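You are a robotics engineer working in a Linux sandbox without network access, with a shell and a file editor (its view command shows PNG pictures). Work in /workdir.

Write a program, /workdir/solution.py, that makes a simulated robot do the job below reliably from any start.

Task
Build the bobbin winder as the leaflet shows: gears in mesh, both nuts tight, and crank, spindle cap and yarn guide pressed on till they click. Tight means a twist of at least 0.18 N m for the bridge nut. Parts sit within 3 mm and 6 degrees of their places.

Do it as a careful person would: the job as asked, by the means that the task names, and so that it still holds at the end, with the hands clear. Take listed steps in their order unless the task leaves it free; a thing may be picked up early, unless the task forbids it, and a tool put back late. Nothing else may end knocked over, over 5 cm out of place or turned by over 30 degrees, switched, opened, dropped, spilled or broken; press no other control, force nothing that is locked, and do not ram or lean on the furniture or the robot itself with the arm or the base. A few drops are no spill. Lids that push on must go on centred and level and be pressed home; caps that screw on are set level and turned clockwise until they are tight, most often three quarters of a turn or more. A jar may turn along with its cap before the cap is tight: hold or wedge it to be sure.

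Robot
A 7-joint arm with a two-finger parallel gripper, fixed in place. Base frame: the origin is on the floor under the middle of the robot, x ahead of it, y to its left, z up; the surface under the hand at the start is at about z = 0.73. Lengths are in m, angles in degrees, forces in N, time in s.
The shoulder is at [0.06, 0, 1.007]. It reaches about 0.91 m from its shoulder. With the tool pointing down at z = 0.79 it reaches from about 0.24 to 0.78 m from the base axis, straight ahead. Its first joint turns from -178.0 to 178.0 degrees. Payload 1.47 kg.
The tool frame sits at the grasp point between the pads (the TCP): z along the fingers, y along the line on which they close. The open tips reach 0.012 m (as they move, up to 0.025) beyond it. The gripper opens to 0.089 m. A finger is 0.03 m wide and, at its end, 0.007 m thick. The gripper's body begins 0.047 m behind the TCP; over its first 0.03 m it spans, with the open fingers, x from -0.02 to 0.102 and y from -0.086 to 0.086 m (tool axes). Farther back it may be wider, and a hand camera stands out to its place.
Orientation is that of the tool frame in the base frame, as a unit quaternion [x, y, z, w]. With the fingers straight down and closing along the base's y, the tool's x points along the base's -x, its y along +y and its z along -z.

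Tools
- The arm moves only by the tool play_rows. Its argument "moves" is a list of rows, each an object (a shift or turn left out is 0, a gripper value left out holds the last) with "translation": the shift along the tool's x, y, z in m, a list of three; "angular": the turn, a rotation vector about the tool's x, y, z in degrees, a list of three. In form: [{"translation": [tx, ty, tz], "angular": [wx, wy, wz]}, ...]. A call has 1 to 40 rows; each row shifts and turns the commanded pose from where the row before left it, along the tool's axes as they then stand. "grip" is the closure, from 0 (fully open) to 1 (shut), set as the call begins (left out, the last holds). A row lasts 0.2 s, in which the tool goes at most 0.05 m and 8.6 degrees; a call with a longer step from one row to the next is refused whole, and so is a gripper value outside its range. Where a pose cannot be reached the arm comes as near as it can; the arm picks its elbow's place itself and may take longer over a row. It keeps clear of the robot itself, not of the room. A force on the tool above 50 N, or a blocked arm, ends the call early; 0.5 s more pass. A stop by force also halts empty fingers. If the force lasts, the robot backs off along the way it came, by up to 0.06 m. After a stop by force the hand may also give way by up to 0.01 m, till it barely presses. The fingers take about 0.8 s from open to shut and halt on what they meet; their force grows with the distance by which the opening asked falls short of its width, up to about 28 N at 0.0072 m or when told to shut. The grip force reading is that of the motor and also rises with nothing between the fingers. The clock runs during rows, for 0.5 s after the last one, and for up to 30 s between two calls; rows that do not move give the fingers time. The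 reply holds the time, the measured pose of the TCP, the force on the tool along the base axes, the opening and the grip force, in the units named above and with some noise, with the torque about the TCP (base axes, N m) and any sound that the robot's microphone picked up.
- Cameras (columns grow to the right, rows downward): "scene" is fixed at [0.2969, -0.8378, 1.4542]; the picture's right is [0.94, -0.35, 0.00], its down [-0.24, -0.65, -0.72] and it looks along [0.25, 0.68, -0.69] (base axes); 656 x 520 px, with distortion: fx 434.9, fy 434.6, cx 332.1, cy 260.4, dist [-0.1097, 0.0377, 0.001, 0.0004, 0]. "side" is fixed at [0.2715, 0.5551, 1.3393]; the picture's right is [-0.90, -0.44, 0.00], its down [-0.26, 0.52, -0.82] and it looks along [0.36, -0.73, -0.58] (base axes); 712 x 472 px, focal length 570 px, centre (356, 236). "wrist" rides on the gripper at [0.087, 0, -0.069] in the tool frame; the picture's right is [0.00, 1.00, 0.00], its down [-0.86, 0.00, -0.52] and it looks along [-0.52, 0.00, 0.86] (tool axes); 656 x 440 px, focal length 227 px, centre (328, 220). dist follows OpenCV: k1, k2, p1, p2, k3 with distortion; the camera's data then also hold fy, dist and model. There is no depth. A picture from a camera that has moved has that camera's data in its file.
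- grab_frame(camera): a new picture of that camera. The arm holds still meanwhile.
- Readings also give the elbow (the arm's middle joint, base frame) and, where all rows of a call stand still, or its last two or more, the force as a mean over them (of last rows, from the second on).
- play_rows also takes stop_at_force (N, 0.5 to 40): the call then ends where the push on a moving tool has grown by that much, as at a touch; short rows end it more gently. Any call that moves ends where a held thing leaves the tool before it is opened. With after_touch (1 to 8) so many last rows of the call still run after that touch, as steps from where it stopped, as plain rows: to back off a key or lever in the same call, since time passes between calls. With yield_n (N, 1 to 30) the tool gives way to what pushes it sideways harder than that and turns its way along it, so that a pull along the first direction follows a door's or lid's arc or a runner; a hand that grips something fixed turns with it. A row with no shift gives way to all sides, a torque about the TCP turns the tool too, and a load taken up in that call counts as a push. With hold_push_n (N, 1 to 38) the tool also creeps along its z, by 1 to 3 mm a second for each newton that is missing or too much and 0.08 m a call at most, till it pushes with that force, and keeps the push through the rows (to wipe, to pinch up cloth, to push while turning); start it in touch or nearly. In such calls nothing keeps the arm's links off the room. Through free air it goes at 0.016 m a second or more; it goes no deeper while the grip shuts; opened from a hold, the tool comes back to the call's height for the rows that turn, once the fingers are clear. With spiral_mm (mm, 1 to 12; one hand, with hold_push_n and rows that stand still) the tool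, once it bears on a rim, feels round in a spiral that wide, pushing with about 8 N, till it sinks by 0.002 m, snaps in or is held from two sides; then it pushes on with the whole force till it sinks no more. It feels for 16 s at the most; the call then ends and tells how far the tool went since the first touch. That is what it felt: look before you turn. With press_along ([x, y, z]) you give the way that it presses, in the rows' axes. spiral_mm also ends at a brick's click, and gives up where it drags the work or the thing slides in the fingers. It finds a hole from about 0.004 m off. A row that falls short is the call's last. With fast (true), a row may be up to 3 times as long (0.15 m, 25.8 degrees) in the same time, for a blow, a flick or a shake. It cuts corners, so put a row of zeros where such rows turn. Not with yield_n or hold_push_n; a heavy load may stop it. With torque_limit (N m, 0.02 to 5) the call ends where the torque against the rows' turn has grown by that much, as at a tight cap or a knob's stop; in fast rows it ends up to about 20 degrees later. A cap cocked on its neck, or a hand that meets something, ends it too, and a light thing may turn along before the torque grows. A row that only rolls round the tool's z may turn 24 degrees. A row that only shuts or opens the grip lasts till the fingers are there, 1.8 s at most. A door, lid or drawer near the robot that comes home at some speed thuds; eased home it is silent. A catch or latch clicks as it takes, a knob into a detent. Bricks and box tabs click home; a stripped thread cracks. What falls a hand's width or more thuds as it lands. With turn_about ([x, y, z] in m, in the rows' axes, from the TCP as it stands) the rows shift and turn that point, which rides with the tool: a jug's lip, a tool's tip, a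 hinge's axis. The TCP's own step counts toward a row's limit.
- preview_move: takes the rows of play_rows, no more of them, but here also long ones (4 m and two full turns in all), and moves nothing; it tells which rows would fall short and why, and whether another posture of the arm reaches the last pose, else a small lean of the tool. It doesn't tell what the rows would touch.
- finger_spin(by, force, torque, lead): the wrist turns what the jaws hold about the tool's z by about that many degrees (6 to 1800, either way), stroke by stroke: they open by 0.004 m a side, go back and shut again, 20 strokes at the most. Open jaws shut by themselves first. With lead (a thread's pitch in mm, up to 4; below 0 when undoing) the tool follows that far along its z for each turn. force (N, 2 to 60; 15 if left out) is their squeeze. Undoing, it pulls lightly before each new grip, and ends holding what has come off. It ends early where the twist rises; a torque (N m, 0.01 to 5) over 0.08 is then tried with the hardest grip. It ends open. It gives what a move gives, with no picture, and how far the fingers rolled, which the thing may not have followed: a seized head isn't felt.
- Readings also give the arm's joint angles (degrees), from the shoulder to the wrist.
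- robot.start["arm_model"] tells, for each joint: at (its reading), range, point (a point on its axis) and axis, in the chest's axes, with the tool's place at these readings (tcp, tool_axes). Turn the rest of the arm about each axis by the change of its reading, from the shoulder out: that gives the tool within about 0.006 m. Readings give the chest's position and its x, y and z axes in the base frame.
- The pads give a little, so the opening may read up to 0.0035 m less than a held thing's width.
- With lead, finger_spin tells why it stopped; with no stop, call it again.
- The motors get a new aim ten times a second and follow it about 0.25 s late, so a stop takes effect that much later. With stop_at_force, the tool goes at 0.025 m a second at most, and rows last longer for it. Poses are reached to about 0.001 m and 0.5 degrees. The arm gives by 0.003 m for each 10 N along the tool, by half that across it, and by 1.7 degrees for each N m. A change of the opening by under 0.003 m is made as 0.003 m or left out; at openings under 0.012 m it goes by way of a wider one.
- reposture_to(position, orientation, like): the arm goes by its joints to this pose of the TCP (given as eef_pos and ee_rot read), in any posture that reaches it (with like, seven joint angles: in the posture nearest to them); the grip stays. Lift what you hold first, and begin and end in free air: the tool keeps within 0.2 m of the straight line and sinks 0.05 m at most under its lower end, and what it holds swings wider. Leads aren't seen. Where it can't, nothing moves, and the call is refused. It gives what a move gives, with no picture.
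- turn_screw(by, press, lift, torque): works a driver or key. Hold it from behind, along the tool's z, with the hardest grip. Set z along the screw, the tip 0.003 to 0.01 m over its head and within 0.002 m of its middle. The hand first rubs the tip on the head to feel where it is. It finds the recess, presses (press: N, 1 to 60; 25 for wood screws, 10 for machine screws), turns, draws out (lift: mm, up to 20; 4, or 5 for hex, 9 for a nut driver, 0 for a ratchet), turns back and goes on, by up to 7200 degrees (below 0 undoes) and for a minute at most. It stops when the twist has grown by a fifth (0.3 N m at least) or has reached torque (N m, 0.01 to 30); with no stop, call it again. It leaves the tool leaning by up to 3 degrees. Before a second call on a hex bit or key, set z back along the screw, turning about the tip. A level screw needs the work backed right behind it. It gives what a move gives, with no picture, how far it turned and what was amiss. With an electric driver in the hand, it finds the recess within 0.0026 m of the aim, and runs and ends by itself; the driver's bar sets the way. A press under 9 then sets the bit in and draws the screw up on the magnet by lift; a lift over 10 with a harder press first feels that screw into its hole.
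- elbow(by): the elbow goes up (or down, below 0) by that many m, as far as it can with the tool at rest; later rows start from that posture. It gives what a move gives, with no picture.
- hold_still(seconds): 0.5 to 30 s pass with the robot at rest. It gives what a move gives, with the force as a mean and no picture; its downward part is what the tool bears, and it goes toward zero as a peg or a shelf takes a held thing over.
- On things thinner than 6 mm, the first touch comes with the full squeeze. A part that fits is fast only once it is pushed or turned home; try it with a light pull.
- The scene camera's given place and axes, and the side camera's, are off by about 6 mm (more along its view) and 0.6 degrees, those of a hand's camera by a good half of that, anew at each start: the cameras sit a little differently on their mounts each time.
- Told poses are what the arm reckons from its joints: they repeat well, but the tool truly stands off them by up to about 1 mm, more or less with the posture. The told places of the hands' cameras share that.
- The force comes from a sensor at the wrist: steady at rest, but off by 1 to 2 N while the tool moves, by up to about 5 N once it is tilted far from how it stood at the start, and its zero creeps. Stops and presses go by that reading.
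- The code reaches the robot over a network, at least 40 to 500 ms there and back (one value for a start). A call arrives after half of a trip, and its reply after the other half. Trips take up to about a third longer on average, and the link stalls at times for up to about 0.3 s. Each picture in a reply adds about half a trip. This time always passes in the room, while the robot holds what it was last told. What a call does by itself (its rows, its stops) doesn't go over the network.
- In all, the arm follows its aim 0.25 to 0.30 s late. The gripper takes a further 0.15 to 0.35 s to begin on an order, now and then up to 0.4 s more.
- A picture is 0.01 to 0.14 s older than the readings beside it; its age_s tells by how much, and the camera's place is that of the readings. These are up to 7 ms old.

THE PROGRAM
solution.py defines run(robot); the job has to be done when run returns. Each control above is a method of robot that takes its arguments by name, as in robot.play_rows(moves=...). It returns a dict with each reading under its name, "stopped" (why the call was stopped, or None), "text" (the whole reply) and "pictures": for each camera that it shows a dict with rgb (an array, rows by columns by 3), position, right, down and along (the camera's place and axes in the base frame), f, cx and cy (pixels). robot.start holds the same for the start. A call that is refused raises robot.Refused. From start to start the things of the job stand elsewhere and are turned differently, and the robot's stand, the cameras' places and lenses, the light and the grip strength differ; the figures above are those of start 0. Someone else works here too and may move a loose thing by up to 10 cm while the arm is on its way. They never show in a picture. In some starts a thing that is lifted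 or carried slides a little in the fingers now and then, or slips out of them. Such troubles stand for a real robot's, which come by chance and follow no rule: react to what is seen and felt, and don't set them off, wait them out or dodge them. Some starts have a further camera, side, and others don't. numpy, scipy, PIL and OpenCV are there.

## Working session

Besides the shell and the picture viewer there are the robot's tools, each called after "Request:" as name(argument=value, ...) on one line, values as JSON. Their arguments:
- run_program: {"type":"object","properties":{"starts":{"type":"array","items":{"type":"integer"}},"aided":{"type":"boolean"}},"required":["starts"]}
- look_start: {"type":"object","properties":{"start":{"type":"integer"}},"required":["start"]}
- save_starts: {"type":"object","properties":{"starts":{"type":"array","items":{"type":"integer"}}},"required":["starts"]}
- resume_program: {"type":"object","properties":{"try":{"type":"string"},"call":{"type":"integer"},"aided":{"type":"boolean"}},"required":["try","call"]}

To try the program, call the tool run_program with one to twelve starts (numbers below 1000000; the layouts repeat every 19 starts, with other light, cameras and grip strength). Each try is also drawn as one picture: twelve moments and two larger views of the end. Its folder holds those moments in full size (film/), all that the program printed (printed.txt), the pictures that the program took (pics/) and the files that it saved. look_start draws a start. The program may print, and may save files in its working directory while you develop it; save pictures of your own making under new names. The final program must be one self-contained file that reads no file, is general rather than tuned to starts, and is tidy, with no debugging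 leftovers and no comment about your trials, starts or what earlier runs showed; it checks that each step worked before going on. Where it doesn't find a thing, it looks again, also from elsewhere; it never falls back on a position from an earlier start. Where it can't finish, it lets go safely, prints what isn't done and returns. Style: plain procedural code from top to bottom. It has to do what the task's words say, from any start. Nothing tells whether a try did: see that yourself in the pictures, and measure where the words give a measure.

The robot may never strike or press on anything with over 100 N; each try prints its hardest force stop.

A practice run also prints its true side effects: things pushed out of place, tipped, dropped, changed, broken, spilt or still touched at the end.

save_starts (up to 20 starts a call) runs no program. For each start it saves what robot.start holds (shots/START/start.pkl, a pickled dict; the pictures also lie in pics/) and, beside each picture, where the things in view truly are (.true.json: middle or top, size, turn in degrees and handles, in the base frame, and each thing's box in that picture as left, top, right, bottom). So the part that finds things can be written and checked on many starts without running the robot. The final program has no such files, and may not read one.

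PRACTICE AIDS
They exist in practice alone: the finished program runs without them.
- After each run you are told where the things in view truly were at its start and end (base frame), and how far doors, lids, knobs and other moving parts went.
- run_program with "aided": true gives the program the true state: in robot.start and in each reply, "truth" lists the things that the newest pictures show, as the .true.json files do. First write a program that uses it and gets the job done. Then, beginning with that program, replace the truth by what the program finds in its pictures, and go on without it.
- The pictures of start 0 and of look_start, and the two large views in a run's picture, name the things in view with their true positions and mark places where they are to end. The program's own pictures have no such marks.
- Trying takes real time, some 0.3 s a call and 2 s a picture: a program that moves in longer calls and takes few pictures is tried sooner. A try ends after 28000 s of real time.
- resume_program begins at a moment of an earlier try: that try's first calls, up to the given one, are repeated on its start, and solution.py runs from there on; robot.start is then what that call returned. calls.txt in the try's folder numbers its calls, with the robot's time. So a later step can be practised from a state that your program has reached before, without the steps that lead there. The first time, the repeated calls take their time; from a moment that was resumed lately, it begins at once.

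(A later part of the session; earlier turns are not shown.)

```bash
cd /workdir && cat src/3_search.py src/4_motion.py
```

```text
# ---------------------------------------------------------- finding things

# Ranges of lightness, redness and blueness, as logarithms against the table's wood.
COLOURS = {
    "wood": ((-0.55, 0.45), (-0.04, 0.05), (-0.14, 0.22)),
    "beech": ((-0.2, 0.9), (-0.05, 0.06), (-0.2, 0.16)),
    "birch": ((-0.4, 0.7), (-0.12, -0.025), (-0.05, 0.23)),
    "black": ((-3, -0.22), (-0.1, 0.08), (0.08, 0.55)),
    "blue": ((-1.6, 0.4), (-0.4, 0.1), (0.52, 1.4)),
    "brass": ((-2, 0.45), (-0.6, -0.02), (-2.5, -0.22)),
    "brown": ((-2, -0.28), (0.07, 0.28), (-0.35, 0.3)),
    "green": ((-1.6, 0.3), (-0.7, -0.16), (0.08, 0.45)),
    "orange": ((-1.1, 0.2), (0.11, 0.33), (-0.55, -0.04)),
    "red": ((-1.8, 0.35), (0.33, 1.3), (-0.05, 0.5)),
    "steel": ((-0.45, 1), (-0.11, 0.06), (0.2, 0.55)),
    "white": ((-0.15, 1), (-0.14, 0.02), (0.22, 0.5)),
    "paper": ((-0.15, 1), (-0.14, 0.04), (0.2, 0.55)),
}
SOFTNESS = np.array([0.08, 0.012, 0.025], np.float32)
CELL = 3 * MM
WORK_AREA = np.array([[0.2, -0.84], [1.05, 0.84]])
ON_TABLE, ANYHOW = (3, 3, 0, 0, 0, 4), (4, 4, 4, 10, 10, 10)
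MOUNT_PLAY = (4, 4, 4, 0.5, 0.5, 0.5)


def likeness(tones, colour):
    """How well tones suit a colour, from 0 to 1."""
    low, high = (np.array(COLOURS[colour]).T + NOW["wood"]).astype(np.float32)
    inside = np.minimum(tones - low, high - tones) / SOFTNESS
    return (0.5 + 0.5 * np.tanh(inside / 2)).prod(-1)


def busyness(view):
    """Over 1 where the picture has an edge, under 1 where it is as calm as the wood's grain."""
    slope = np.sqrt((view["across"] ** 2 + view["down"] ** 2).sum(2))
    return cv2.dilate(slope, np.ones((3, 3))) / float(0.07 * np.exp(NOW["wood"][0]))


def from_above(view, image, area, height):
    """An image of the view, cast on a level plane and laid out in cells (x by y)."""
    lens = np.array([[view["f"], 0, view["centre"][0]], [0, view["f"], view["centre"][1]],
                     [0, 0, 1]])
    cells = np.array([[0, CELL, area[0, 0]], [CELL, 0, area[0, 1]], [0, 0, TABLE + height],
                      [0, 0, 1]])
    mapping = lens @ inv(camera_of(view))[:3] @ cells
    rows, columns = np.round((area[1] - area[0]) / CELL).astype(int)
    cast = cv2.warpPerspective(image, mapping, (columns, rows),
                               flags=cv2.INTER_LINEAR | cv2.WARP_INVERSE_MAP)
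    depth = mapping[2, 0] * np.arange(columns) + mapping[2, 1] * np.arange(rows)[:, None]
    cast[depth + mapping[2, 2] < 0.05] = 0
    return cast


def cells_of(points):
    """Index of these points in maps of the work area."""
    cells = np.round((points[..., :2] - WORK_AREA[0]) / CELL).astype(int)
    return tuple(cells.clip(0, np.array(NOW["table"].shape) - 1).T)


def map_table(views):
    """Learn the colour of the table, which fills the room ahead, and how far it goes."""
    points = lattice(spaced(0.35, 0.75, 0.01), spaced(-0.4, 0.4, 0.01), [TABLE])
    tones = [sampled(view["tones"], pixels)[sampled(free_of_hand(view), pixels) > 0.9]
             for view in views for pixels in [pixels_of(view, points)]]
    NOW["wood"] = np.median(np.vstack(tones), 0)
    votes = sum(from_above(view, (likeness(view["tones"], "wood") - 0.55) * free_of_hand(view),
                           WORK_AREA, 0) for view in views)
    patches = ndimage.label(ndimage.binary_opening(votes > 0.05, iterations=7))[0]
    wooden = patches == 1 + np.argmax(np.bincount(patches.ravel())[1:])
    table = np.zeros(wooden.shape, np.uint8)
    cv2.fillConvexPoly(table, cv2.convexHull(cv2.findNonZero(wooden.astype(np.uint8))), 1)
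    NOW["table"] = ndimage.distance_transform_edt(np.pad(table, 1))[1:-1, 1:-1] * CELL


def close_off(leaflet):
    """No part lies under the leaflet: its stand is there."""
    under = np.zeros(NOW["table"].shape, bool)
    under[cells_of(placed(leaflet["pose"], leaflet["hull"]))] = True
    NOW["table"] = np.minimum(NOW["table"], ndimage.distance_transform_edt(~under) * CELL)


def map_clutter(views):
    """Points of whatever else stands on the table: the columns that hide it in every view."""
    images = []
    for view in views:
        free = unexplained(view, 5)
        bare = (likeness(view["tones"], "wood") > 0.25) & (busyness(view) < 1)
        images.append(np.dstack([free * bare, free * ~bare]))
    standing, points = NOW["table"] > 0.02, [np.zeros((0, 3))]
    for height in np.arange(0.004, 0.13, 0.006):
        bare, hidden = sum(from_above(view, image, WORK_AREA, height)
                           for view, image in zip(views, images)).transpose(2, 0, 1)
        standing &= (bare < 0.5) & (hidden > 1.5)
        cells = np.argwhere(standing)
        points.append(np.c_[WORK_AREA[0] + cells * CELL, np.full(len(cells), TABLE + height)])
    NOW["clutter"] = np.vstack(points)


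def probes_of(kind, rest):
    """Points on a resting part with their colours, points on its edges, and points round it."""
    shuffle = np.random.default_rng(0).permutation
    above = placed(inv(rest), UP)
    facing = kind["normals"] @ rest[2, :3]
    covered = blocked(kind["solids"], kind["skin"] + 0.3 * MM * kind["normals"], above)
    inner = np.r_[shuffle(np.flatnonzero(~covered & (facing > 0.3)))[:40],
                  shuffle(np.flatnonzero(np.abs(facing) < 0.3))[:20]]
    skin = placed(rest, (kind["skin"] - 1.5 * MM * kind["normals"])[inner])
    rim = placed(rest, shuffle(kind["rim"][~blocked(kind["solids"], kind["rim"], above)])[:40])
    hull = placed(rest, kind["hull"])
    ring = lattice(*[spaced(hull[:, k].min() - 0.01, hull[:, k].max() + 0.01, 2 * MM)
                     for k in (0, 1)], [0.0])
    distance = cKDTree(hull[:, :2]).query(ring[:, :2])[0]
    ring = ring[(distance > 4.5 * MM) & (distance < 7 * MM)]
    return skin, kind["colours"][inner], rim, shuffle(ring)[:40]


def odd_stances(kind):
    """The ways in which a part that fell may lie on or against other things."""
    if kind["period"] < 360:
        leaning = [turn("y", angle) for angle in np.arange(22.5, 181, 22.5)]
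    else:
        leaning = [turn(axis, angle) @ rest for rest in kind["rests"] + [UPSIDE_DOWN, ON_SIDE]
                   for axis in "xy" for angle in (-30, -15, 15, 30)]
    return kind["rests"] + [laid_down(kind, stance) for stance in leaning]


def likely_poses(name, views, area, rests, heights):
    """Poses, on the table or so high over it, at which the views' colours and edges suit a
    part; the best come first."""
    kind, layers, found, askew = KIT[name], {}, [], len(heights) > 1
    border = int(kind["size"] / CELL) + 6
    wider = area + np.array([[-1], [1]]) * border * CELL
    masks = [free_of_hand(view) if askew else unexplained(view, 2) for view in views]
    looks = {colour: [likeness(view["tones"], colour) for view in views]
             for colour in {"wood", *kind["colours"]}}
    looks["edge"] = [np.tanh(0.5 * busyness(view) ** 2) for view in views]

    def layer(look, height):
        """How much the views have that look at that height, from -100 to 100."""
        key = look, round(height / (2 * CELL))
        if key not in layers:
            total = sum(from_above(view, cv2.merge([(image - 0.5) * mask, mask]), wider,
                                   key[1] * 2 * CELL)
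                        for view, image, mask in zip(views, looks[look], masks))
            layers[key] = np.round(200 * total[..., 0] / (total[..., 1] + 0.3)).astype(np.int8)
        return layers[key]

    def gathered(maps, points, yaws):
        rows, columns = np.array(maps[0].shape) - 2 * border
        totals = np.zeros((len(yaws), rows, columns), np.int16)
        for total, yaw in zip(totals, yaws):
            offsets = (placed(turn("z", yaw), points)[:, :2] / CELL).round().astype(int) + border
            for image, (i, j) in zip(maps, offsets):
                total += image[i:i + rows, j:j + columns]
        return totals / np.float32(200 * len(maps))

    step = np.clip(np.degrees(2 * CELL / kind["size"]), 3, 15)
    sectors = [spaced(start, start + 60, step) for start in range(0, 360, 60)]
    for rest in rests:
        skin, colours, rim, ring = probes_of(kind, rest)
        round_one = kind["period"] < 360 and abs(rest[2, 2]) > 0.99
        for height, yaws in product(heights, [[0]] if round_one else sectors):
            around = (0.4 * layer("wood", 0) * (not askew)
                      - 0.6 * np.max([layer(c, height) for c in set(colours)], 0)).astype(np.int8)
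            inside = gathered([layer(c, z + height) for c, z in zip(colours, skin[:, 2])],
                              skin, yaws)
            outline = (gathered([layer("edge", z + height) for z in rim[:, 2]], rim, yaws) / 2
                       + gathered([around] * len(ring), ring, yaws))
            scores = inside + np.minimum(outline, 2 * inside + 0.3)
            best = scores.max(0)
            for i, j in np.argwhere((best == ndimage.maximum_filter(best, 9)) & (best > 0.1)):
                found.append((best[i, j], np.r_[area[0] + CELL * np.array([i, j]), TABLE + height],
                              yaws[np.argmax(scores[:, i, j])], rest))
    for _, place, yaw, rest in sorted(found, key=lambda entry: -entry[0]):
        if NOW["table"][cells_of(place)] > 0.015:
            yield shift(*place) @ turn("z", yaw) @ rest


def edge_support(thing, view):
    """The share of a thing's edges that a picture bears out, and how many it could show."""
    _, pixels, normals = edges_in(thing, view)
    if len(pixels) < 12:
        return 0.0, 0
    miss, clear = nearest_edges(view, pixels, normals, 2)
    return np.mean(clear * np.exp(-0.5 * miss ** 2)), len(pixels)


def rating(thing, views):
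    """How well the pictures bear a thing out by its edges and colours, from 0 to 1."""
    marks, weights = [0.0], [1e-9]
    for view in views:
        support, count = edge_support(thing, view)
        eye = placed(inv(thing["pose"]), camera_of(view)[:3, 3])
        facing = (unit(eye - thing["skin"]) * thing["normals"]).sum(1)
        front = np.flatnonzero(facing > 0.3)
        front = front[::1 + len(front) // 150]
        front = front[in_sight(thing, view, (thing["skin"] + 0.3 * MM * thing["normals"])[front])]
        if count and len(front):
            tones = sampled(view["tones"], pixels_of(view, placed(thing["pose"],
                                                                  thing["skin"][front])))
            suits = np.zeros(len(front))
            for colour in set(thing["colours"][front]):
                suits += likeness(tones, colour) * (thing["colours"][front] == colour)
            marks.append(np.sqrt(support * np.average(suits, weights=facing[front])))
            weights.append(count)
    return np.average(marks, weights=weights)


def share_in_sight(thing, view):
    """How much of a thing's near side a picture shows, past the hand and the other things."""
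    eye = placed(inv(thing["pose"]), camera_of(view)[:3, 3])
    points = (thing["skin"] + 0.3 * MM * thing["normals"])[::1 + len(thing["skin"]) // 300]
    points = points[~blocked(thing["solids"], points, eye)]
    return in_sight(thing, view, points).sum() / max(len(points), 1)


def best_views(thing, views, count=3):
    """The views that show most of a thing, and from nearest by."""
    def worth(view):
        if not sampled(free_of_hand(view), pixels_of(view, hull)).any():
            return 0
        return share_in_sight(thing, view) ** 2 / norm(camera_of(view)[:3, 3] - middle_of(thing))

    hull = placed(thing["pose"], thing["hull"][::9])
    worths = [worth(view) for view in views]
    return [views[k] for k in np.argsort(worths)[::-1][:count] if worths[k] > 0.2]


def snap_to_edges(thing, views, poses, offsets):
    """Give a thing that one of the poses, moved by one of the offsets, with most edges under it."""
    marks = np.zeros((len(poses), len(offsets)))
    for mark, pose in zip(marks, poses):
        thing["pose"] = pose
        for view in views:
            points, _, normals = edges_in(thing, view)
            every = slice(None, None, 1 + len(points) // 250)
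            pixels = pixels_of(view, points[every] + offsets[:, None])
            mark += edge_strength(view, pixels, normals[every]).sum(1) / (pixels.shape[1] + 10)
    pose, offset = np.unravel_index(np.argmax(marks), marks.shape)
    thing["pose"] = shift(*offsets[offset]) @ poses[pose]


def settle(thing, views, play=ON_TABLE, within=6 * MM):
    """Fit a thing whose place is roughly known; a gear's teeth may stand anyhow."""
    spins = np.arange(0, thing["period"], 2.5) if 0 < thing["period"] < 360 else [0]
    span = np.linspace(-within, within, 11)
    snap_to_edges(thing, views[:2], [thing["pose"] @ turn("z", angle) for angle in spins],
                  lattice(span, span, [0]))
    fit(thing, views, play, (3, 2, 1.5, 1.5))


def overlap(a, b):
    """Whether two things would stand in each other's place."""
    if norm(middle_of(a) - middle_of(b)) > a["size"] + b["size"]:
        return False
    small, big = sorted((a, b), key=lambda thing: thing["size"])
    skin = placed(inv(big["pose"]) @ small["pose"], small["skin"])
    return np.mean(inside_of(big["solids"], skin)
                   | (cKDTree(big["skin"]).query(skin)[0] < 3 * MM)) > 0.4


def has_room(thing):
    return not any(overlap(thing, known) for known in NOW["things"])


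def credit(thing, views):
    """A candidate's rating, less something if few views show it, if it lies far from the base
    plate, or if the fingers have felt for it there in vain."""
    shown = min(1, sum(share_in_sight(thing, view) for view in views) / 1.8)
    off = norm(middle_of(thing) - middle_of(NOW["base"] or thing))
    in_vain = sum(name == thing["name"] and norm(middle_of(thing) - place) < thing["size"]
                  for name, place in NOW["in vain"])
    return rating(thing, views) * shown ** 0.4 * min(1, 1.5 - 0.8 * off) * 0.75 ** in_vain


def search(name, views, area=WORK_AREA, rests=None, askew=False):
    """The likeliest place of a part that isn't among the known things yet, or None. An askew
    part needn't rest on the bare table."""
    found, play = [], ANYHOW if askew else ON_TABLE
    poses = likely_poses(name, views, area,
                         odd_stances(KIT[name]) if askew else rests or KIT[name]["rests"],
                         np.arange(0, 0.075, 0.012) if askew else [0])
    things = (dict(thing_at(name, pose), askew=askew) for pose in poses)
    for thing in islice(filter(has_room, things), 50 if askew else 10):
        shown = best_views(thing, views, 4 if askew else 3)
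        fit(thing, shown, play, (6, 5, 4, 3) if askew else (4, 3))
        if rating(thing, shown) > 0.2 and has_room(thing):
            settle(thing, shown, play)
            if name in EITHER_WAY_UP and thing["pose"][2, 2] < 0:
                thing["pose"] = flipped(thing)
            found.append(dict(thing, rating=credit(thing, shown)))
    best = max(found, key=lambda thing: thing["rating"], default=None)
    return best if best and best["rating"] > 0.38 else None


# ------------------------------------------------------------------ the arm

STILL = {"translation": [0, 0, 0], "angular": [0, 0, 0]}
POINTING_DOWN = turn("x", 180)


class Setback(Exception):
    """A step didn't work, and has to be begun afresh."""


def learn_arm(start):
    model = start["arm_model"]
    chest = shift(*start["chest position"])
    chest[:3, :3] = np.array(start["chest axes"]).T
    tool = shift(*model["tcp"])
    tool[:3, :3] = Rotation.from_matrix(np.array(model["tool_axes"]).T).as_matrix()
    NOW["arm"] = dict(at=np.array(model["at"]), range=np.array(model["range"]), tool=chest @ tool,
                      points=placed(chest, np.array(model["point"])),
                      axes=unit(np.array(model["axis"]) @ chest[:3, :3].T))
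    NOW["shoulder"] = NOW["arm"]["points"][0]


def arm_at(joints):
    """The tool's pose at these joint angles, and a point and the direction of each joint's axis."""
    arm, pose, points, axes = NOW["arm"], np.eye(4), [], []
    for point, axis, angle in zip(arm["points"], arm["axes"], np.radians(joints - arm["at"])):
        points.append(placed(pose, point))
        axes.append(pose[:3, :3] @ axis)
        swing = spin(axis * angle)
        swing[:3, 3] = point - swing[:3, :3] @ point
        pose = pose @ swing
    return pose @ arm["tool"], np.array(points), np.array(axes)


def bearing_of(point):
    return heading(point - NOW["shoulder"])


def posture_for(pose):
    """Joint angles with the elbow straight up that reach a pose, or None."""
    bearing = bearing_of(placed(pose, -0.2 * UP))
    roll = np.clip(wrapped(bearing - heading(pose[:, 0])), -165, 165)
    joints = np.array([bearing, 20, 0, 110, 0, 50, roll])
    low, high = NOW["arm"]["range"].T + [[5], [-5]]
    low[3] = 30
    for _ in range(25):
        reached, points, axes = arm_at(joints)
        miss = np.r_[pose[:3, 3] - reached[:3, 3], 0.3 * rotation_vector(pose @ inv(reached))]
        if norm(miss) < 0.3 * MM:
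            return joints
        effect = np.vstack([np.cross(axes, reached[:3, 3] - points).T, 0.3 * axes.T])
        effect[:, 2] = 0
        step = effect.T @ np.linalg.solve(effect @ effect.T + 3e-5 * np.eye(6), miss)
        joints = np.clip(joints + np.degrees(step * min(1, 0.4 / np.abs(step).max())), low, high)
    return None


def hand_pose(point, azimuth, tilt=0):
    """The fingers lean by tilt toward the azimuth, and the camera is on that side."""
    return shift(*point) @ turn("z", azimuth) @ turn("y", -tilt) @ POINTING_DOWN


def between(start, goal, share):
    step = spin(share * rotation_vector(inv(start) @ goal))
    return shift(*share * (goal[:3, 3] - start[:3, 3])) @ start @ step


# ---------------------------------------------------------- keeping clear

def gather_obstacles(without=None):
    """Collect the points to keep clear of, each with the slack that its doubt allows."""
    things = [thing for thing in NOW["things"] if thing is not without and thing is not NOW["held"]]
    sure = [placed(thing["pose"], thing["hull"]) for thing in things]
    for thing in [thing for thing in things if thing["name"] == "leaflet"]:
        rim = placed(thing["pose"], thing["rim"])
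        sure += [rim - share * (rim[:, 2:] - TABLE) * UP for share in spaced(0, 1, 0.1)]
    sure = np.vstack([np.zeros((0, 3))] + sure)
    points = np.vstack([sure, NOW["clutter"]])
    slack = np.r_[np.zeros(len(sure)), np.where(NOW["clutter"][:, 2] < TABLE + 0.014, 8, 3) * MM]
    keep = np.unique(np.round(points / (3 * MM)).astype(int) @ [1, 1 << 12, 1 << 24], True)[1]
    NOW["obstacles"], NOW["slack"] = points[keep], slack[keep]
    NOW["tree"] = cKDTree(NOW["obstacles"])


def gaps_to_hand(local, opening):
    """Distances of points in the tool frame from the hand; below 0 inside it."""
    boxes = hand_boxes(opening)
    out = np.maximum(boxes[:, 0::2] - local[:, None], local[:, None] - boxes[:, 1::2])
    return (norm(out.clip(0), axis=2) + out.max(2).clip(None, 0)).min(1)


def hand_clearance(pose, opening):
    local = placed(inv(pose), NOW["obstacles"])
    near = (np.abs(local - [0.027, 0, -0.13]) < [0.115, 0.12, 0.19]).all(1)
    return np.min(gaps_to_hand(local[near], opening) + NOW["slack"][near], initial=0.03)


def arm_clearance(joints):
    """How far the wrist and the forearm stay from the obstacles."""
    pose, points, axes = arm_at(joints)
    spine = np.vstack([line(points[5], points[5] - 0.3 * axes[4], 0.03)[0],
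                       line(points[5], placed(pose, -0.24 * UP), 0.03)[0], points[5]])
    return NOW["tree"].query(spine, distance_upper_bound=0.1)[0].min() - 0.062


def lowest_point(pose, opening):
    return placed(pose, corners_of(hand_boxes(opening)))[..., 2].min() - TABLE


def load_clearance(pose, opening):
    """How far the hand and what it holds stay from the obstacles and the table."""
    gap = min(hand_clearance(pose, opening), lowest_point(pose, opening))
    if NOW["held"]:
        load = placed(pose @ NOW["held"]["in hand"], NOW["held"]["hull"][::5])
        gap = min(gap, load[:, 2].min() - TABLE,
                  NOW["tree"].query(load, distance_upper_bound=0.03)[0].min())
    return gap


# ------------------------------------------------------------------ moving

def note(reply):
    """Keep the readings of a reply; a part that has left the fingers is a setback."""
    hand = shift(*reply["eef_pos"])
    hand[:3, :3] = Rotation.from_quat(reply["ee_rot"]).as_matrix()
    NOW.update(hand=hand, joints=np.array(reply["joint angles"]), opening=reply["opening"],
               twist=np.array(reply["wrist_torque"]) @ hand[:3, 2], stopped=reply.get("stopped"))
    sounds = [row for row in reply.get("text", "").splitlines() if row.startswith("heard")]
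    NOW["clicked"] |= any("snap" in sound or "click" in sound for sound in sounds)
    thing = NOW["held"]
    if thing:
        thing["pose"] = hand @ thing["in hand"]
        if NOW["opening"] < 0.4 * thing["width"]:
            NOW["held"] = None
            lose(thing)
            raise Setback(f"the {thing['name']} slipped out of the fingers")


def lose(thing):
    """Forget where a thing is, but for where to begin looking for it."""
    NOW["things"] = [other for other in NOW["things"] if other is not thing]
    NOW["lost"][thing["name"]] = middle_of(thing)


def play(rows, **options):
    for first in range(0, len(rows), 40):
        note(NOW["robot"].play_rows(moves=rows[first:first + 40], **options))
        if NOW["stopped"]:
            break


def move(goal, step=0.04, pause=1, **options):
    """Take the tool straight from where it is measured to be to the goal."""
    way = inv(NOW["hand"]) @ goal
    count = int(max(norm(way[:3, 3]) / step, np.degrees(norm(rotation_vector(way))) / 7)) + 1
    poses = [between(np.eye(4), way, share) for share in np.linspace(0, 1, count + 1)]
    steps = [inv(a) @ b for a, b in zip(poses, poses[1:])]
    play([{"translation": row[:3, 3].tolist(), "angular": np.degrees(rotation_vector(row)).tolist()}
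          for row in steps] + [STILL] * pause, **options)


def reach(goal, tries=2):
    """Move to the goal, and make up for what the arm falls short by."""
    for _ in range(tries):
        miss = inv(NOW["hand"]) @ goal
        if norm(miss[:3, 3]) < 0.7 * MM and norm(rotation_vector(miss)) < np.radians(0.3):
            return
        move(goal, 0.015, 2)


def feel_way(goal, force=4, step=2.5 * MM):
    """Move slowly till the goal or a touch, and tell how far short of the goal that is."""
    way = unit(goal[:3, 3] - NOW["hand"][:3, 3])
    move(goal, step, 2, stop_at_force=force)
    return (goal[:3, 3] - NOW["hand"][:3, 3]) @ way


def set_opening(opening):
    grip = float(np.clip(1 - opening / WIDEST, 0, 1))
    if grip != NOW["grip"]:
        NOW["grip"] = grip
        play([STILL], grip=grip)
    if opening > 0 and abs(NOW["opening"] - opening) > 4 * MM:
        play([STILL] * 4, grip=grip)


def swing_to(pose, joints, halvings=2):
    """Go by the joints; a way that is refused as too wide a swing is taken in halves."""
    try:
        note(NOW["robot"].reposture_to(
            position=pose[:3, 3].tolist(), like=joints.tolist(),
            orientation=Rotation.from_matrix(pose[:3, :3]).as_quat().tolist()))
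    except NOW["robot"].Refused as refusal:
        if not halvings:
            raise Setback(f"the arm refused a move ({refusal})")
        halfway = (NOW["joints"] + joints) / 2
        swing_to(arm_at(halfway)[0], halfway, halvings - 1)
        swing_to(pose, joints, halvings - 1)
    if norm(NOW["hand"][:3, 3] - pose[:3, 3]) > 0.012:
        raise Setback(f"the arm stopped on its way ({NOW['stopped']})")


def raised(pose, height):
    """A pose taken up to this height, and in toward the shoulder as far as it has to be."""
    inward = unit((NOW["shoulder"] - pose[:3, 3]) * [1, 1, 0])
    for distance in (0, 0.015, 0.03, 0.06, -0.03, 0.1, -0.07):
        higher = shift(*inward * distance + UP * max(0, height - pose[2, 3])) @ pose
        joints = posture_for(higher)
        if joints is not None:
            return higher, joints
    return None, None


def travel(goal, opening=None):
    """Go up, over and down to the goal, as low as leaves room all the way."""
    gather_obstacles()
    start, width = NOW["hand"], max(NOW["opening"], opening or 0)
    at_ends = load_clearance(start, NOW["opening"]), load_clearance(goal, opening or width)
    for rise in (0, 0.02, 0.045, 0.075, 0.11, 0.15, 0.2, 0.26):
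        height = max(start[2, 3], goal[2, 3]) + rise
        (first, joints_up), (last, joints_over) = raised(start, height), raised(goal, height)
        if height < start[2, 3] + 2 * MM:
            first, joints_up = start, NOW["joints"]
        if first is None or last is None:
            continue
        shares = np.linspace(0, 1, 3 + int(np.abs(joints_over - joints_up).max() / 2.5))
        postures = [joints_up + share * (joints_over - joints_up) for share in shares]
        upright = [(start, first, NOW["opening"], at_ends[0]),
                   (goal, last, opening or width, at_ends[1])]
        if (all(arm_clearance(joints) > 0.005 and load_clearance(arm_at(joints)[0], width) > 0.02
                for joints in postures)
                and all(load_clearance(between(low, high, share), wide) > min(gap - MM, 3 * MM)
                        for low, high, wide, gap in upright for share in spaced(0, 1, 0.12))):
            break
    else:
        raise Setback("there is no free way for the arm")
    if first is not start:
        move(first, pause=0)
    if opening is not None:
        set_opening(opening)
    swing_to(last, joints_over)
    move(goal, pause=2)


def look():
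    picture = NOW["robot"].grab_frame(camera="wrist")["pictures"]["wrist"]
    return prepared(picture, NOW["hand"], NOW["opening"])
```

```bash
cd /workdir && cat src/5_plan.py
```

```text
# ------------------------------------------------------- choosing a grasp

def grip_between(width, closing, *lines):
    touches = [np.linspace(a, b, 9) * MM for a, b in lines]
    return dict(width=width * MM, closing=np.array(closing, float), touches=touches)


def grip_across(width, z0, z1):
    return grip_between(width, (0, 1, 0), [(0, 0, z0), (0, 0, z1)])


# Where the pads may hold each part. The first grip is the one that it is fitted with.
GRIPS = {
    "double gear": [grip_across(18, 28, 37)],
    "spindle gear": [grip_across(7.8, 98, 128), grip_across(17.2, 20, 50)],
    "large gear": [grip_across(17.5, 42, 66)],
    "spacer": [grip_across(18, 25, 38)],
    "bridge": [grip_between(36, (1, 0, 0), [(0, y, 3.5), (0, y, 10)]) for y in (0, 40, -40)],
    "nut": [grip_across(26, 4.5, 12)],
    "crank": [grip_across(24, 5, 16),
              grip_between(65, (1, 0, 0), [(-12, 0, 12), (-12, 0, 16)],
                           [(53.6, 0, 18), (53.6, 0, 24)]),
              grip_between(16, (0, 0, 1), [(0, -8, 8), (0, 8, 8)])],
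    "drive collar": [grip_across(30, 4, 12)],
    "bobbin": [grip_across(40, 54, 66)],
    "spindle cap": [grip_across(22, 5, 14)],
    "tension disc": [grip_across(32, 3.5, 9)],
    "yarn guide": [grip_across(16, 28, 42), grip_between(66, (0, 0, 1), [(-2, 0, 33), (2, 0, 33)])],
    "tension weight": [grip_across(24, 5, 16)],
}
TILTS = (0, 15, -15, 25, -25, 35, -35, 45, -45, 55, -55)
PICK_ROOM, RELEASE_ROOM, HOVER = 14 * MM, 8 * MM, 0.09


def stands(pose):
    return abs(pose[2, 2]) > 0.985


def twins_of(thing):
    """The poses in which a thing would look as it does, in groups that differ by a turn about
    the vertical alone. A round thing's y is level in all of them."""
    pose = thing["pose"]
    if thing["period"] == 360:
        return [[pose]]
    if stands(pose):
        return [[pose @ turn("z", angle) for angle in range(0, 360, 15)]]
    ends = [pose] + [flipped(thing)] * (thing["name"] in EITHER_WAY_UP)
    return [[end @ turn("z", heading(-end[2, :3]))] for end in ends]


def turned_like(thing, earlier):
    """A thing's pose, and for a round thing the one of its twins nearest to an earlier pose."""
    if thing["period"] == 360:
        return thing["pose"]
    change = inv(thing["pose"]) @ earlier
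    return thing["pose"] @ turn("z", heading([change[0, 0] + change[1, 1],
                                              change[1, 0] - change[0, 1]]))


def pad_place(thing, grip, axes, stances):
    """The tool's pose in a part's frame with these axes that gives the pads the best hold,
    with the hand off the part's other places and off the table in all the stances."""
    tip, touches = fingertip(grip["width"]), [touch @ axes[:3, :3] for touch in grip["touches"]]
    centre = np.vstack(touches).mean(0)
    places = centre + lattice(np.arange(-20, 20.1, 1), [0], np.arange(-36, 25, 0.5)) * MM
    holds = []
    for touch in touches:
        x, _, z = np.moveaxis(touch - places[:, None], 2, 0)
        side = 0.015 - np.abs(x)
        margin = np.minimum(side, np.minimum(tip - z, z - tip + 0.038))
        holds.append(((margin / (2 * MM)).clip(0, 1) * (1 + 10 * side - (tip - z))).mean(1))
    hold = np.min(holds, 0)
    corners = np.vstack([corners_of(hand_boxes(grip["width"] + room)).reshape(-1, 3)
                         for room in (0, PICK_ROOM)])
    for stance in stances:
        rise = (stance @ axes)[2]
        hold *= places @ rise[:3] + rise[3] + (corners @ rise[:3]).min() > 1.4 * MM
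    hull = thing["hull"][::3] @ axes[:3, :3]
    for k in np.argsort(-hold)[:400:20]:
        if hold[k] > 0.4 and all(gaps_to_hand(hull - places[k], grip["width"] + room).min() > MM
                                 for room in (4 * MM, PICK_ROOM)):
            return axes @ shift(*places[k]), hold[k]
    return None, 0


def grasps_of(thing, grips, goal, steepest):
    """Ways to take a thing such that the hand leans by no more than steepest once it is in the
    goal stance (None: as it is), the handiest first."""
    grasps = []
    floors = bottom_of(thing) + np.array([2, 9, 16]) * MM if thing["askew"] else [TABLE]
    for twins, floor in product(twins_of(thing), floors):
        stance = shift(z=-floor) @ twins[0]
        for grip, side, tilt in product(grips, (1, -1), TILTS):
            down = -np.sign(stance[2, 2]) * UP if stands(stance) else -stance[2, :3]
            y, axes = side * grip["closing"], np.eye(4)
            if abs(y @ down) > 0.6 or goal is not None and abs(y @ goal[2, :3]) > 0.2:
                continue
            if thing["askew"]:
                down = unit(down - y * (y @ down))
            y = unit(y - down * (y @ down))
            axes[:3, :3] = np.array([np.cross(y, down), y, down]).T
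            axes = axes @ turn("y", tilt)
            lean = abs(tilt) if goal is None else angle_between((goal @ axes)[:3, 2], -UP)
            if lean > steepest:
                continue
            tool, hold = pad_place(thing, grip, axes, [stance] + [goal] * (goal is not None))
            for twin in twins if hold else ():
                hand = twin @ tool
                roll = abs(wrapped(heading(hand[:, 0]) - bearing_of(hand[:3, 3])))
                cost = (max(abs(tilt), lean) / 15 + (roll / 90) ** 2 + 6 * (1 - min(hold, 1))) * MM
                grasps.append(dict(twin=twin, tool=tool, width=grip["width"], cost=cost))
    return sorted(grasps, key=lambda grasp: grasp["cost"])


def merit_of(poses, opening):
    """The room that the hand has at these poses, less something for a strained arm."""
    merit = 0.012
    for pose in poses:
        merit = min(merit, hand_clearance(pose, opening))
        if merit < 2.5 * MM:
            return None
    postures = [posture_for(pose) for pose in (poses[0], poses[-1])]
    if any(joints is None or arm_clearance(joints) < 0 for joints in postures):
        return None
    strain = max(max(0, 65 - joints[3]) / 5 + max(0, 15 - abs(joints[5])) / 3
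                 + max(0, abs(joints[6]) - 140) / 8 + abs(joints[4]) / 45 for joints in postures)
    return merit - strain * MM


def best_of(options, judge):
    """The option with the most merit for its cost; options come cheapest first."""
    best, best_worth = None, -np.inf
    for option in options:
        if 0.012 - option["cost"] < best_worth + 0.5 * MM:
            break
        merit = judge(option)
        if merit is not None and merit - option["cost"] > best_worth:
            best, best_worth = option, merit - option["cost"]
    return best


def approach_of(hand):
    return [hand @ shift(z=-back) for back in (0, 0.015, 0.035, 0.06, HOVER)]


def pick_merit(grasp):
    """The merit of a grasp; where room is short, the fingers open less for it."""
    hand = grasp["twin"] @ grasp["tool"]
    poses = approach_of(hand)
    for room, doubt in ((PICK_ROOM, 0), (PICK_ROOM / 2, 5 * MM)):
        grasp["opening"] = grasp["width"] + room
        merit = merit_of(poses[:-1] + [shift(z=0.03) @ hand] + poses[-1:], grasp["opening"])
        if merit is not None:
            return merit - doubt
    return None


def way_down(target, tool, width, height, yaws):
    """The best yaw about the target's z at which to lower a held part to it from a height."""
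    options = []
    for yaw in yaws:
        pose = turned_about(target[:3, 3], turn("z", yaw)) @ target
        hand = pose @ tool
        roll = abs(wrapped(heading(hand[:, 0]) - bearing_of(hand[:3, 3])))
        options.append(dict(yaw=yaw, pose=pose, hand=hand, cost=(roll / 90) ** 2 * MM))

    def judge(option):
        above = [shift(z=rise) @ option["hand"] for rise in spaced(0, height, 0.015)]
        option["merit"] = merit_of(approach_of(option["hand"])[:4] + above, width + RELEASE_ROOM)
        return option["merit"]

    return best_of(sorted(options, key=lambda option: option["cost"]), judge)


def free_spots(thing):
    """Roomy places on the table within easy reach, the handiest first."""
    spots = lattice(*[spaced(*span, 0.02) for span in WORK_AREA.T], [TABLE])
    tall = NOW["obstacles"][NOW["slack"] < 5 * MM]
    room = np.minimum(cKDTree(tall[:, :2]).query(spots[:, :2])[0], NOW["table"][cells_of(spots)])
    radius = norm((spots - NOW["shoulder"])[:, :2], axis=1)
    worth = (room.clip(0, 0.11) - (np.abs(radius - 0.51) - 0.07).clip(0)
             - 0.1 * norm(spots - middle_of(thing), axis=1))
    worth[room < norm(thing["hull"][:, :2] - thing["middle"][:2], axis=1).max() + 0.025] = -9
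    chosen = []
    while len(chosen) < 3 and worth.max() > -1:
        chosen.append(spots[np.argmax(worth)])
        worth[norm(spots - chosen[-1], axis=1) < 0.09] = -9
    return chosen


def grasp_to_fit(thing, step):
    """A grasp with which a thing can go straight to its place in the winder, or None."""
    guide, known = thing["name"] == "yarn guide", {}
    if thing["askew"] or not (stands(thing["pose"]) or guide):
        return None

    def judge(grasp):
        merit = pick_merit(grasp)
        key = grasp["tool"].tobytes()
        if merit is not None and key not in known:
            known[key] = way_in(step, grasp["tool"], grasp["width"])
        return None if merit is None or known[key] is None else min(merit, known[key]["merit"])

    stance = shift(z=-12.5 * MM) if guide else UPRIGHT
    return best_of(grasps_of(thing, GRIPS[thing["name"]][:1], stance, 56 if guide else 1), judge)


def ways_to_move(thing, stance):
    """Grasps of a thing, each with a pose in this stance to set it down in."""
    grasps, spots = grasps_of(thing, GRIPS[thing["name"]], stance, 56), free_spots(thing)
    for _ in range(3):
        grasp = best_of(grasps, pick_merit)
        for spot in spots if grasp else ():
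            yaws = range(0, 360, 15)
            while down := way_down(shift(*spot) @ stance, grasp["tool"], grasp["width"] + 6 * MM,
                                   0.03, yaws):
                yield dict(grasp, down=down["pose"])
                yaws = [yaw for yaw in yaws if abs(wrapped(yaw - down["yaw"])) > 70]
        grasps = [other for other in grasps if grasp and other["tool"] is not grasp["tool"]]


def grasp_to_move(thing, step, hops=2):
    """A grasp, with a pose to set the thing down in, that brings it nearer to being fitted."""
    ready = max(thing["rests"], key=lambda rest: rest[2, 2])
    for grasp in ways_to_move(thing, ready):
        if grasp_to_fit(dict(thing, pose=grasp["down"], askew=False), step):
            return grasp
    for stance in thing["rests"] * (hops > 1):
        for grasp in islice(ways_to_move(thing, stance), 4):
            if grasp_to_move(dict(thing, pose=grasp["down"], askew=False), step, hops - 1):
                return grasp
    return None


# ------------------------------------------------------------- the leaflet

def step_of(name, at, seat, entry, yaw=0, loose=0.0, let_go=None, press_at=0):
    """Heights over the table, in mm: seat, of the part's foot at the end; entry, of what it is
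    threaded on; let_go, where the hand has to stop. It stays loose mm higher till it is made
    fast, and may be pressed home press_at mm over its foot."""
    return {"name": name, "place": shift(*np.r_[at, seat] * MM) @ turn("z", yaw),
            "entry": (entry - seat) * MM, "loose": loose * MM, "falls": let_go is not None,
            "rest": ((let_go or seat) - seat + loose) * MM, "press at": press_at * MM}


STEPS = [
    step_of("double gear", DOUBLE_PIN, 10, 40),
    step_of("spindle gear", SPINDLE_PIN, 10, 40),
    step_of("large gear", LARGE_PIN, 10, 40),
    step_of("spacer", FAR_STUD, 10, 72),
    step_of("spacer", NEAR_STUD, 10, 72),
    step_of("bridge", (0, 26.5), 48, 151),
    step_of("nut", FAR_STUD, 58, 72, loose=5.8),
    step_of("nut", NEAR_STUD, 58, 72, loose=5.8),
    step_of("crank", LARGE_PIN, 76, 87, yaw=-90, loose=1.5, press_at=16),
    step_of("drive collar", SPINDLE_PIN, 62, 151, let_go=92),
    step_of("bobbin", SPINDLE_PIN, 74, 151),
    step_of("spindle cap", SPINDLE_PIN, 141, 151, loose=1.3, press_at=18),
    step_of("tension disc", POST, 40, 62),
    step_of("yarn guide", SOCKET, 12, 25.5, loose=1, press_at=66),
    step_of("tension weight", POST, 49, 62),
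]


def place_of(step):
    return NOW["base"]["pose"] @ step["place"]


def way_in(step, tool, width):
    """How the hand best stands when it brings a part to its place, or None."""
    keyed = KIT[step["name"]]["period"] == 360
    yaws = [0] if keyed else np.arange(0, 360, 15) - heading(tool[:, 1])
    return way_down(shift(z=step["rest"]) @ place_of(step), tool, width,
                    step["entry"] - step["rest"] + 0.03, yaws)
```

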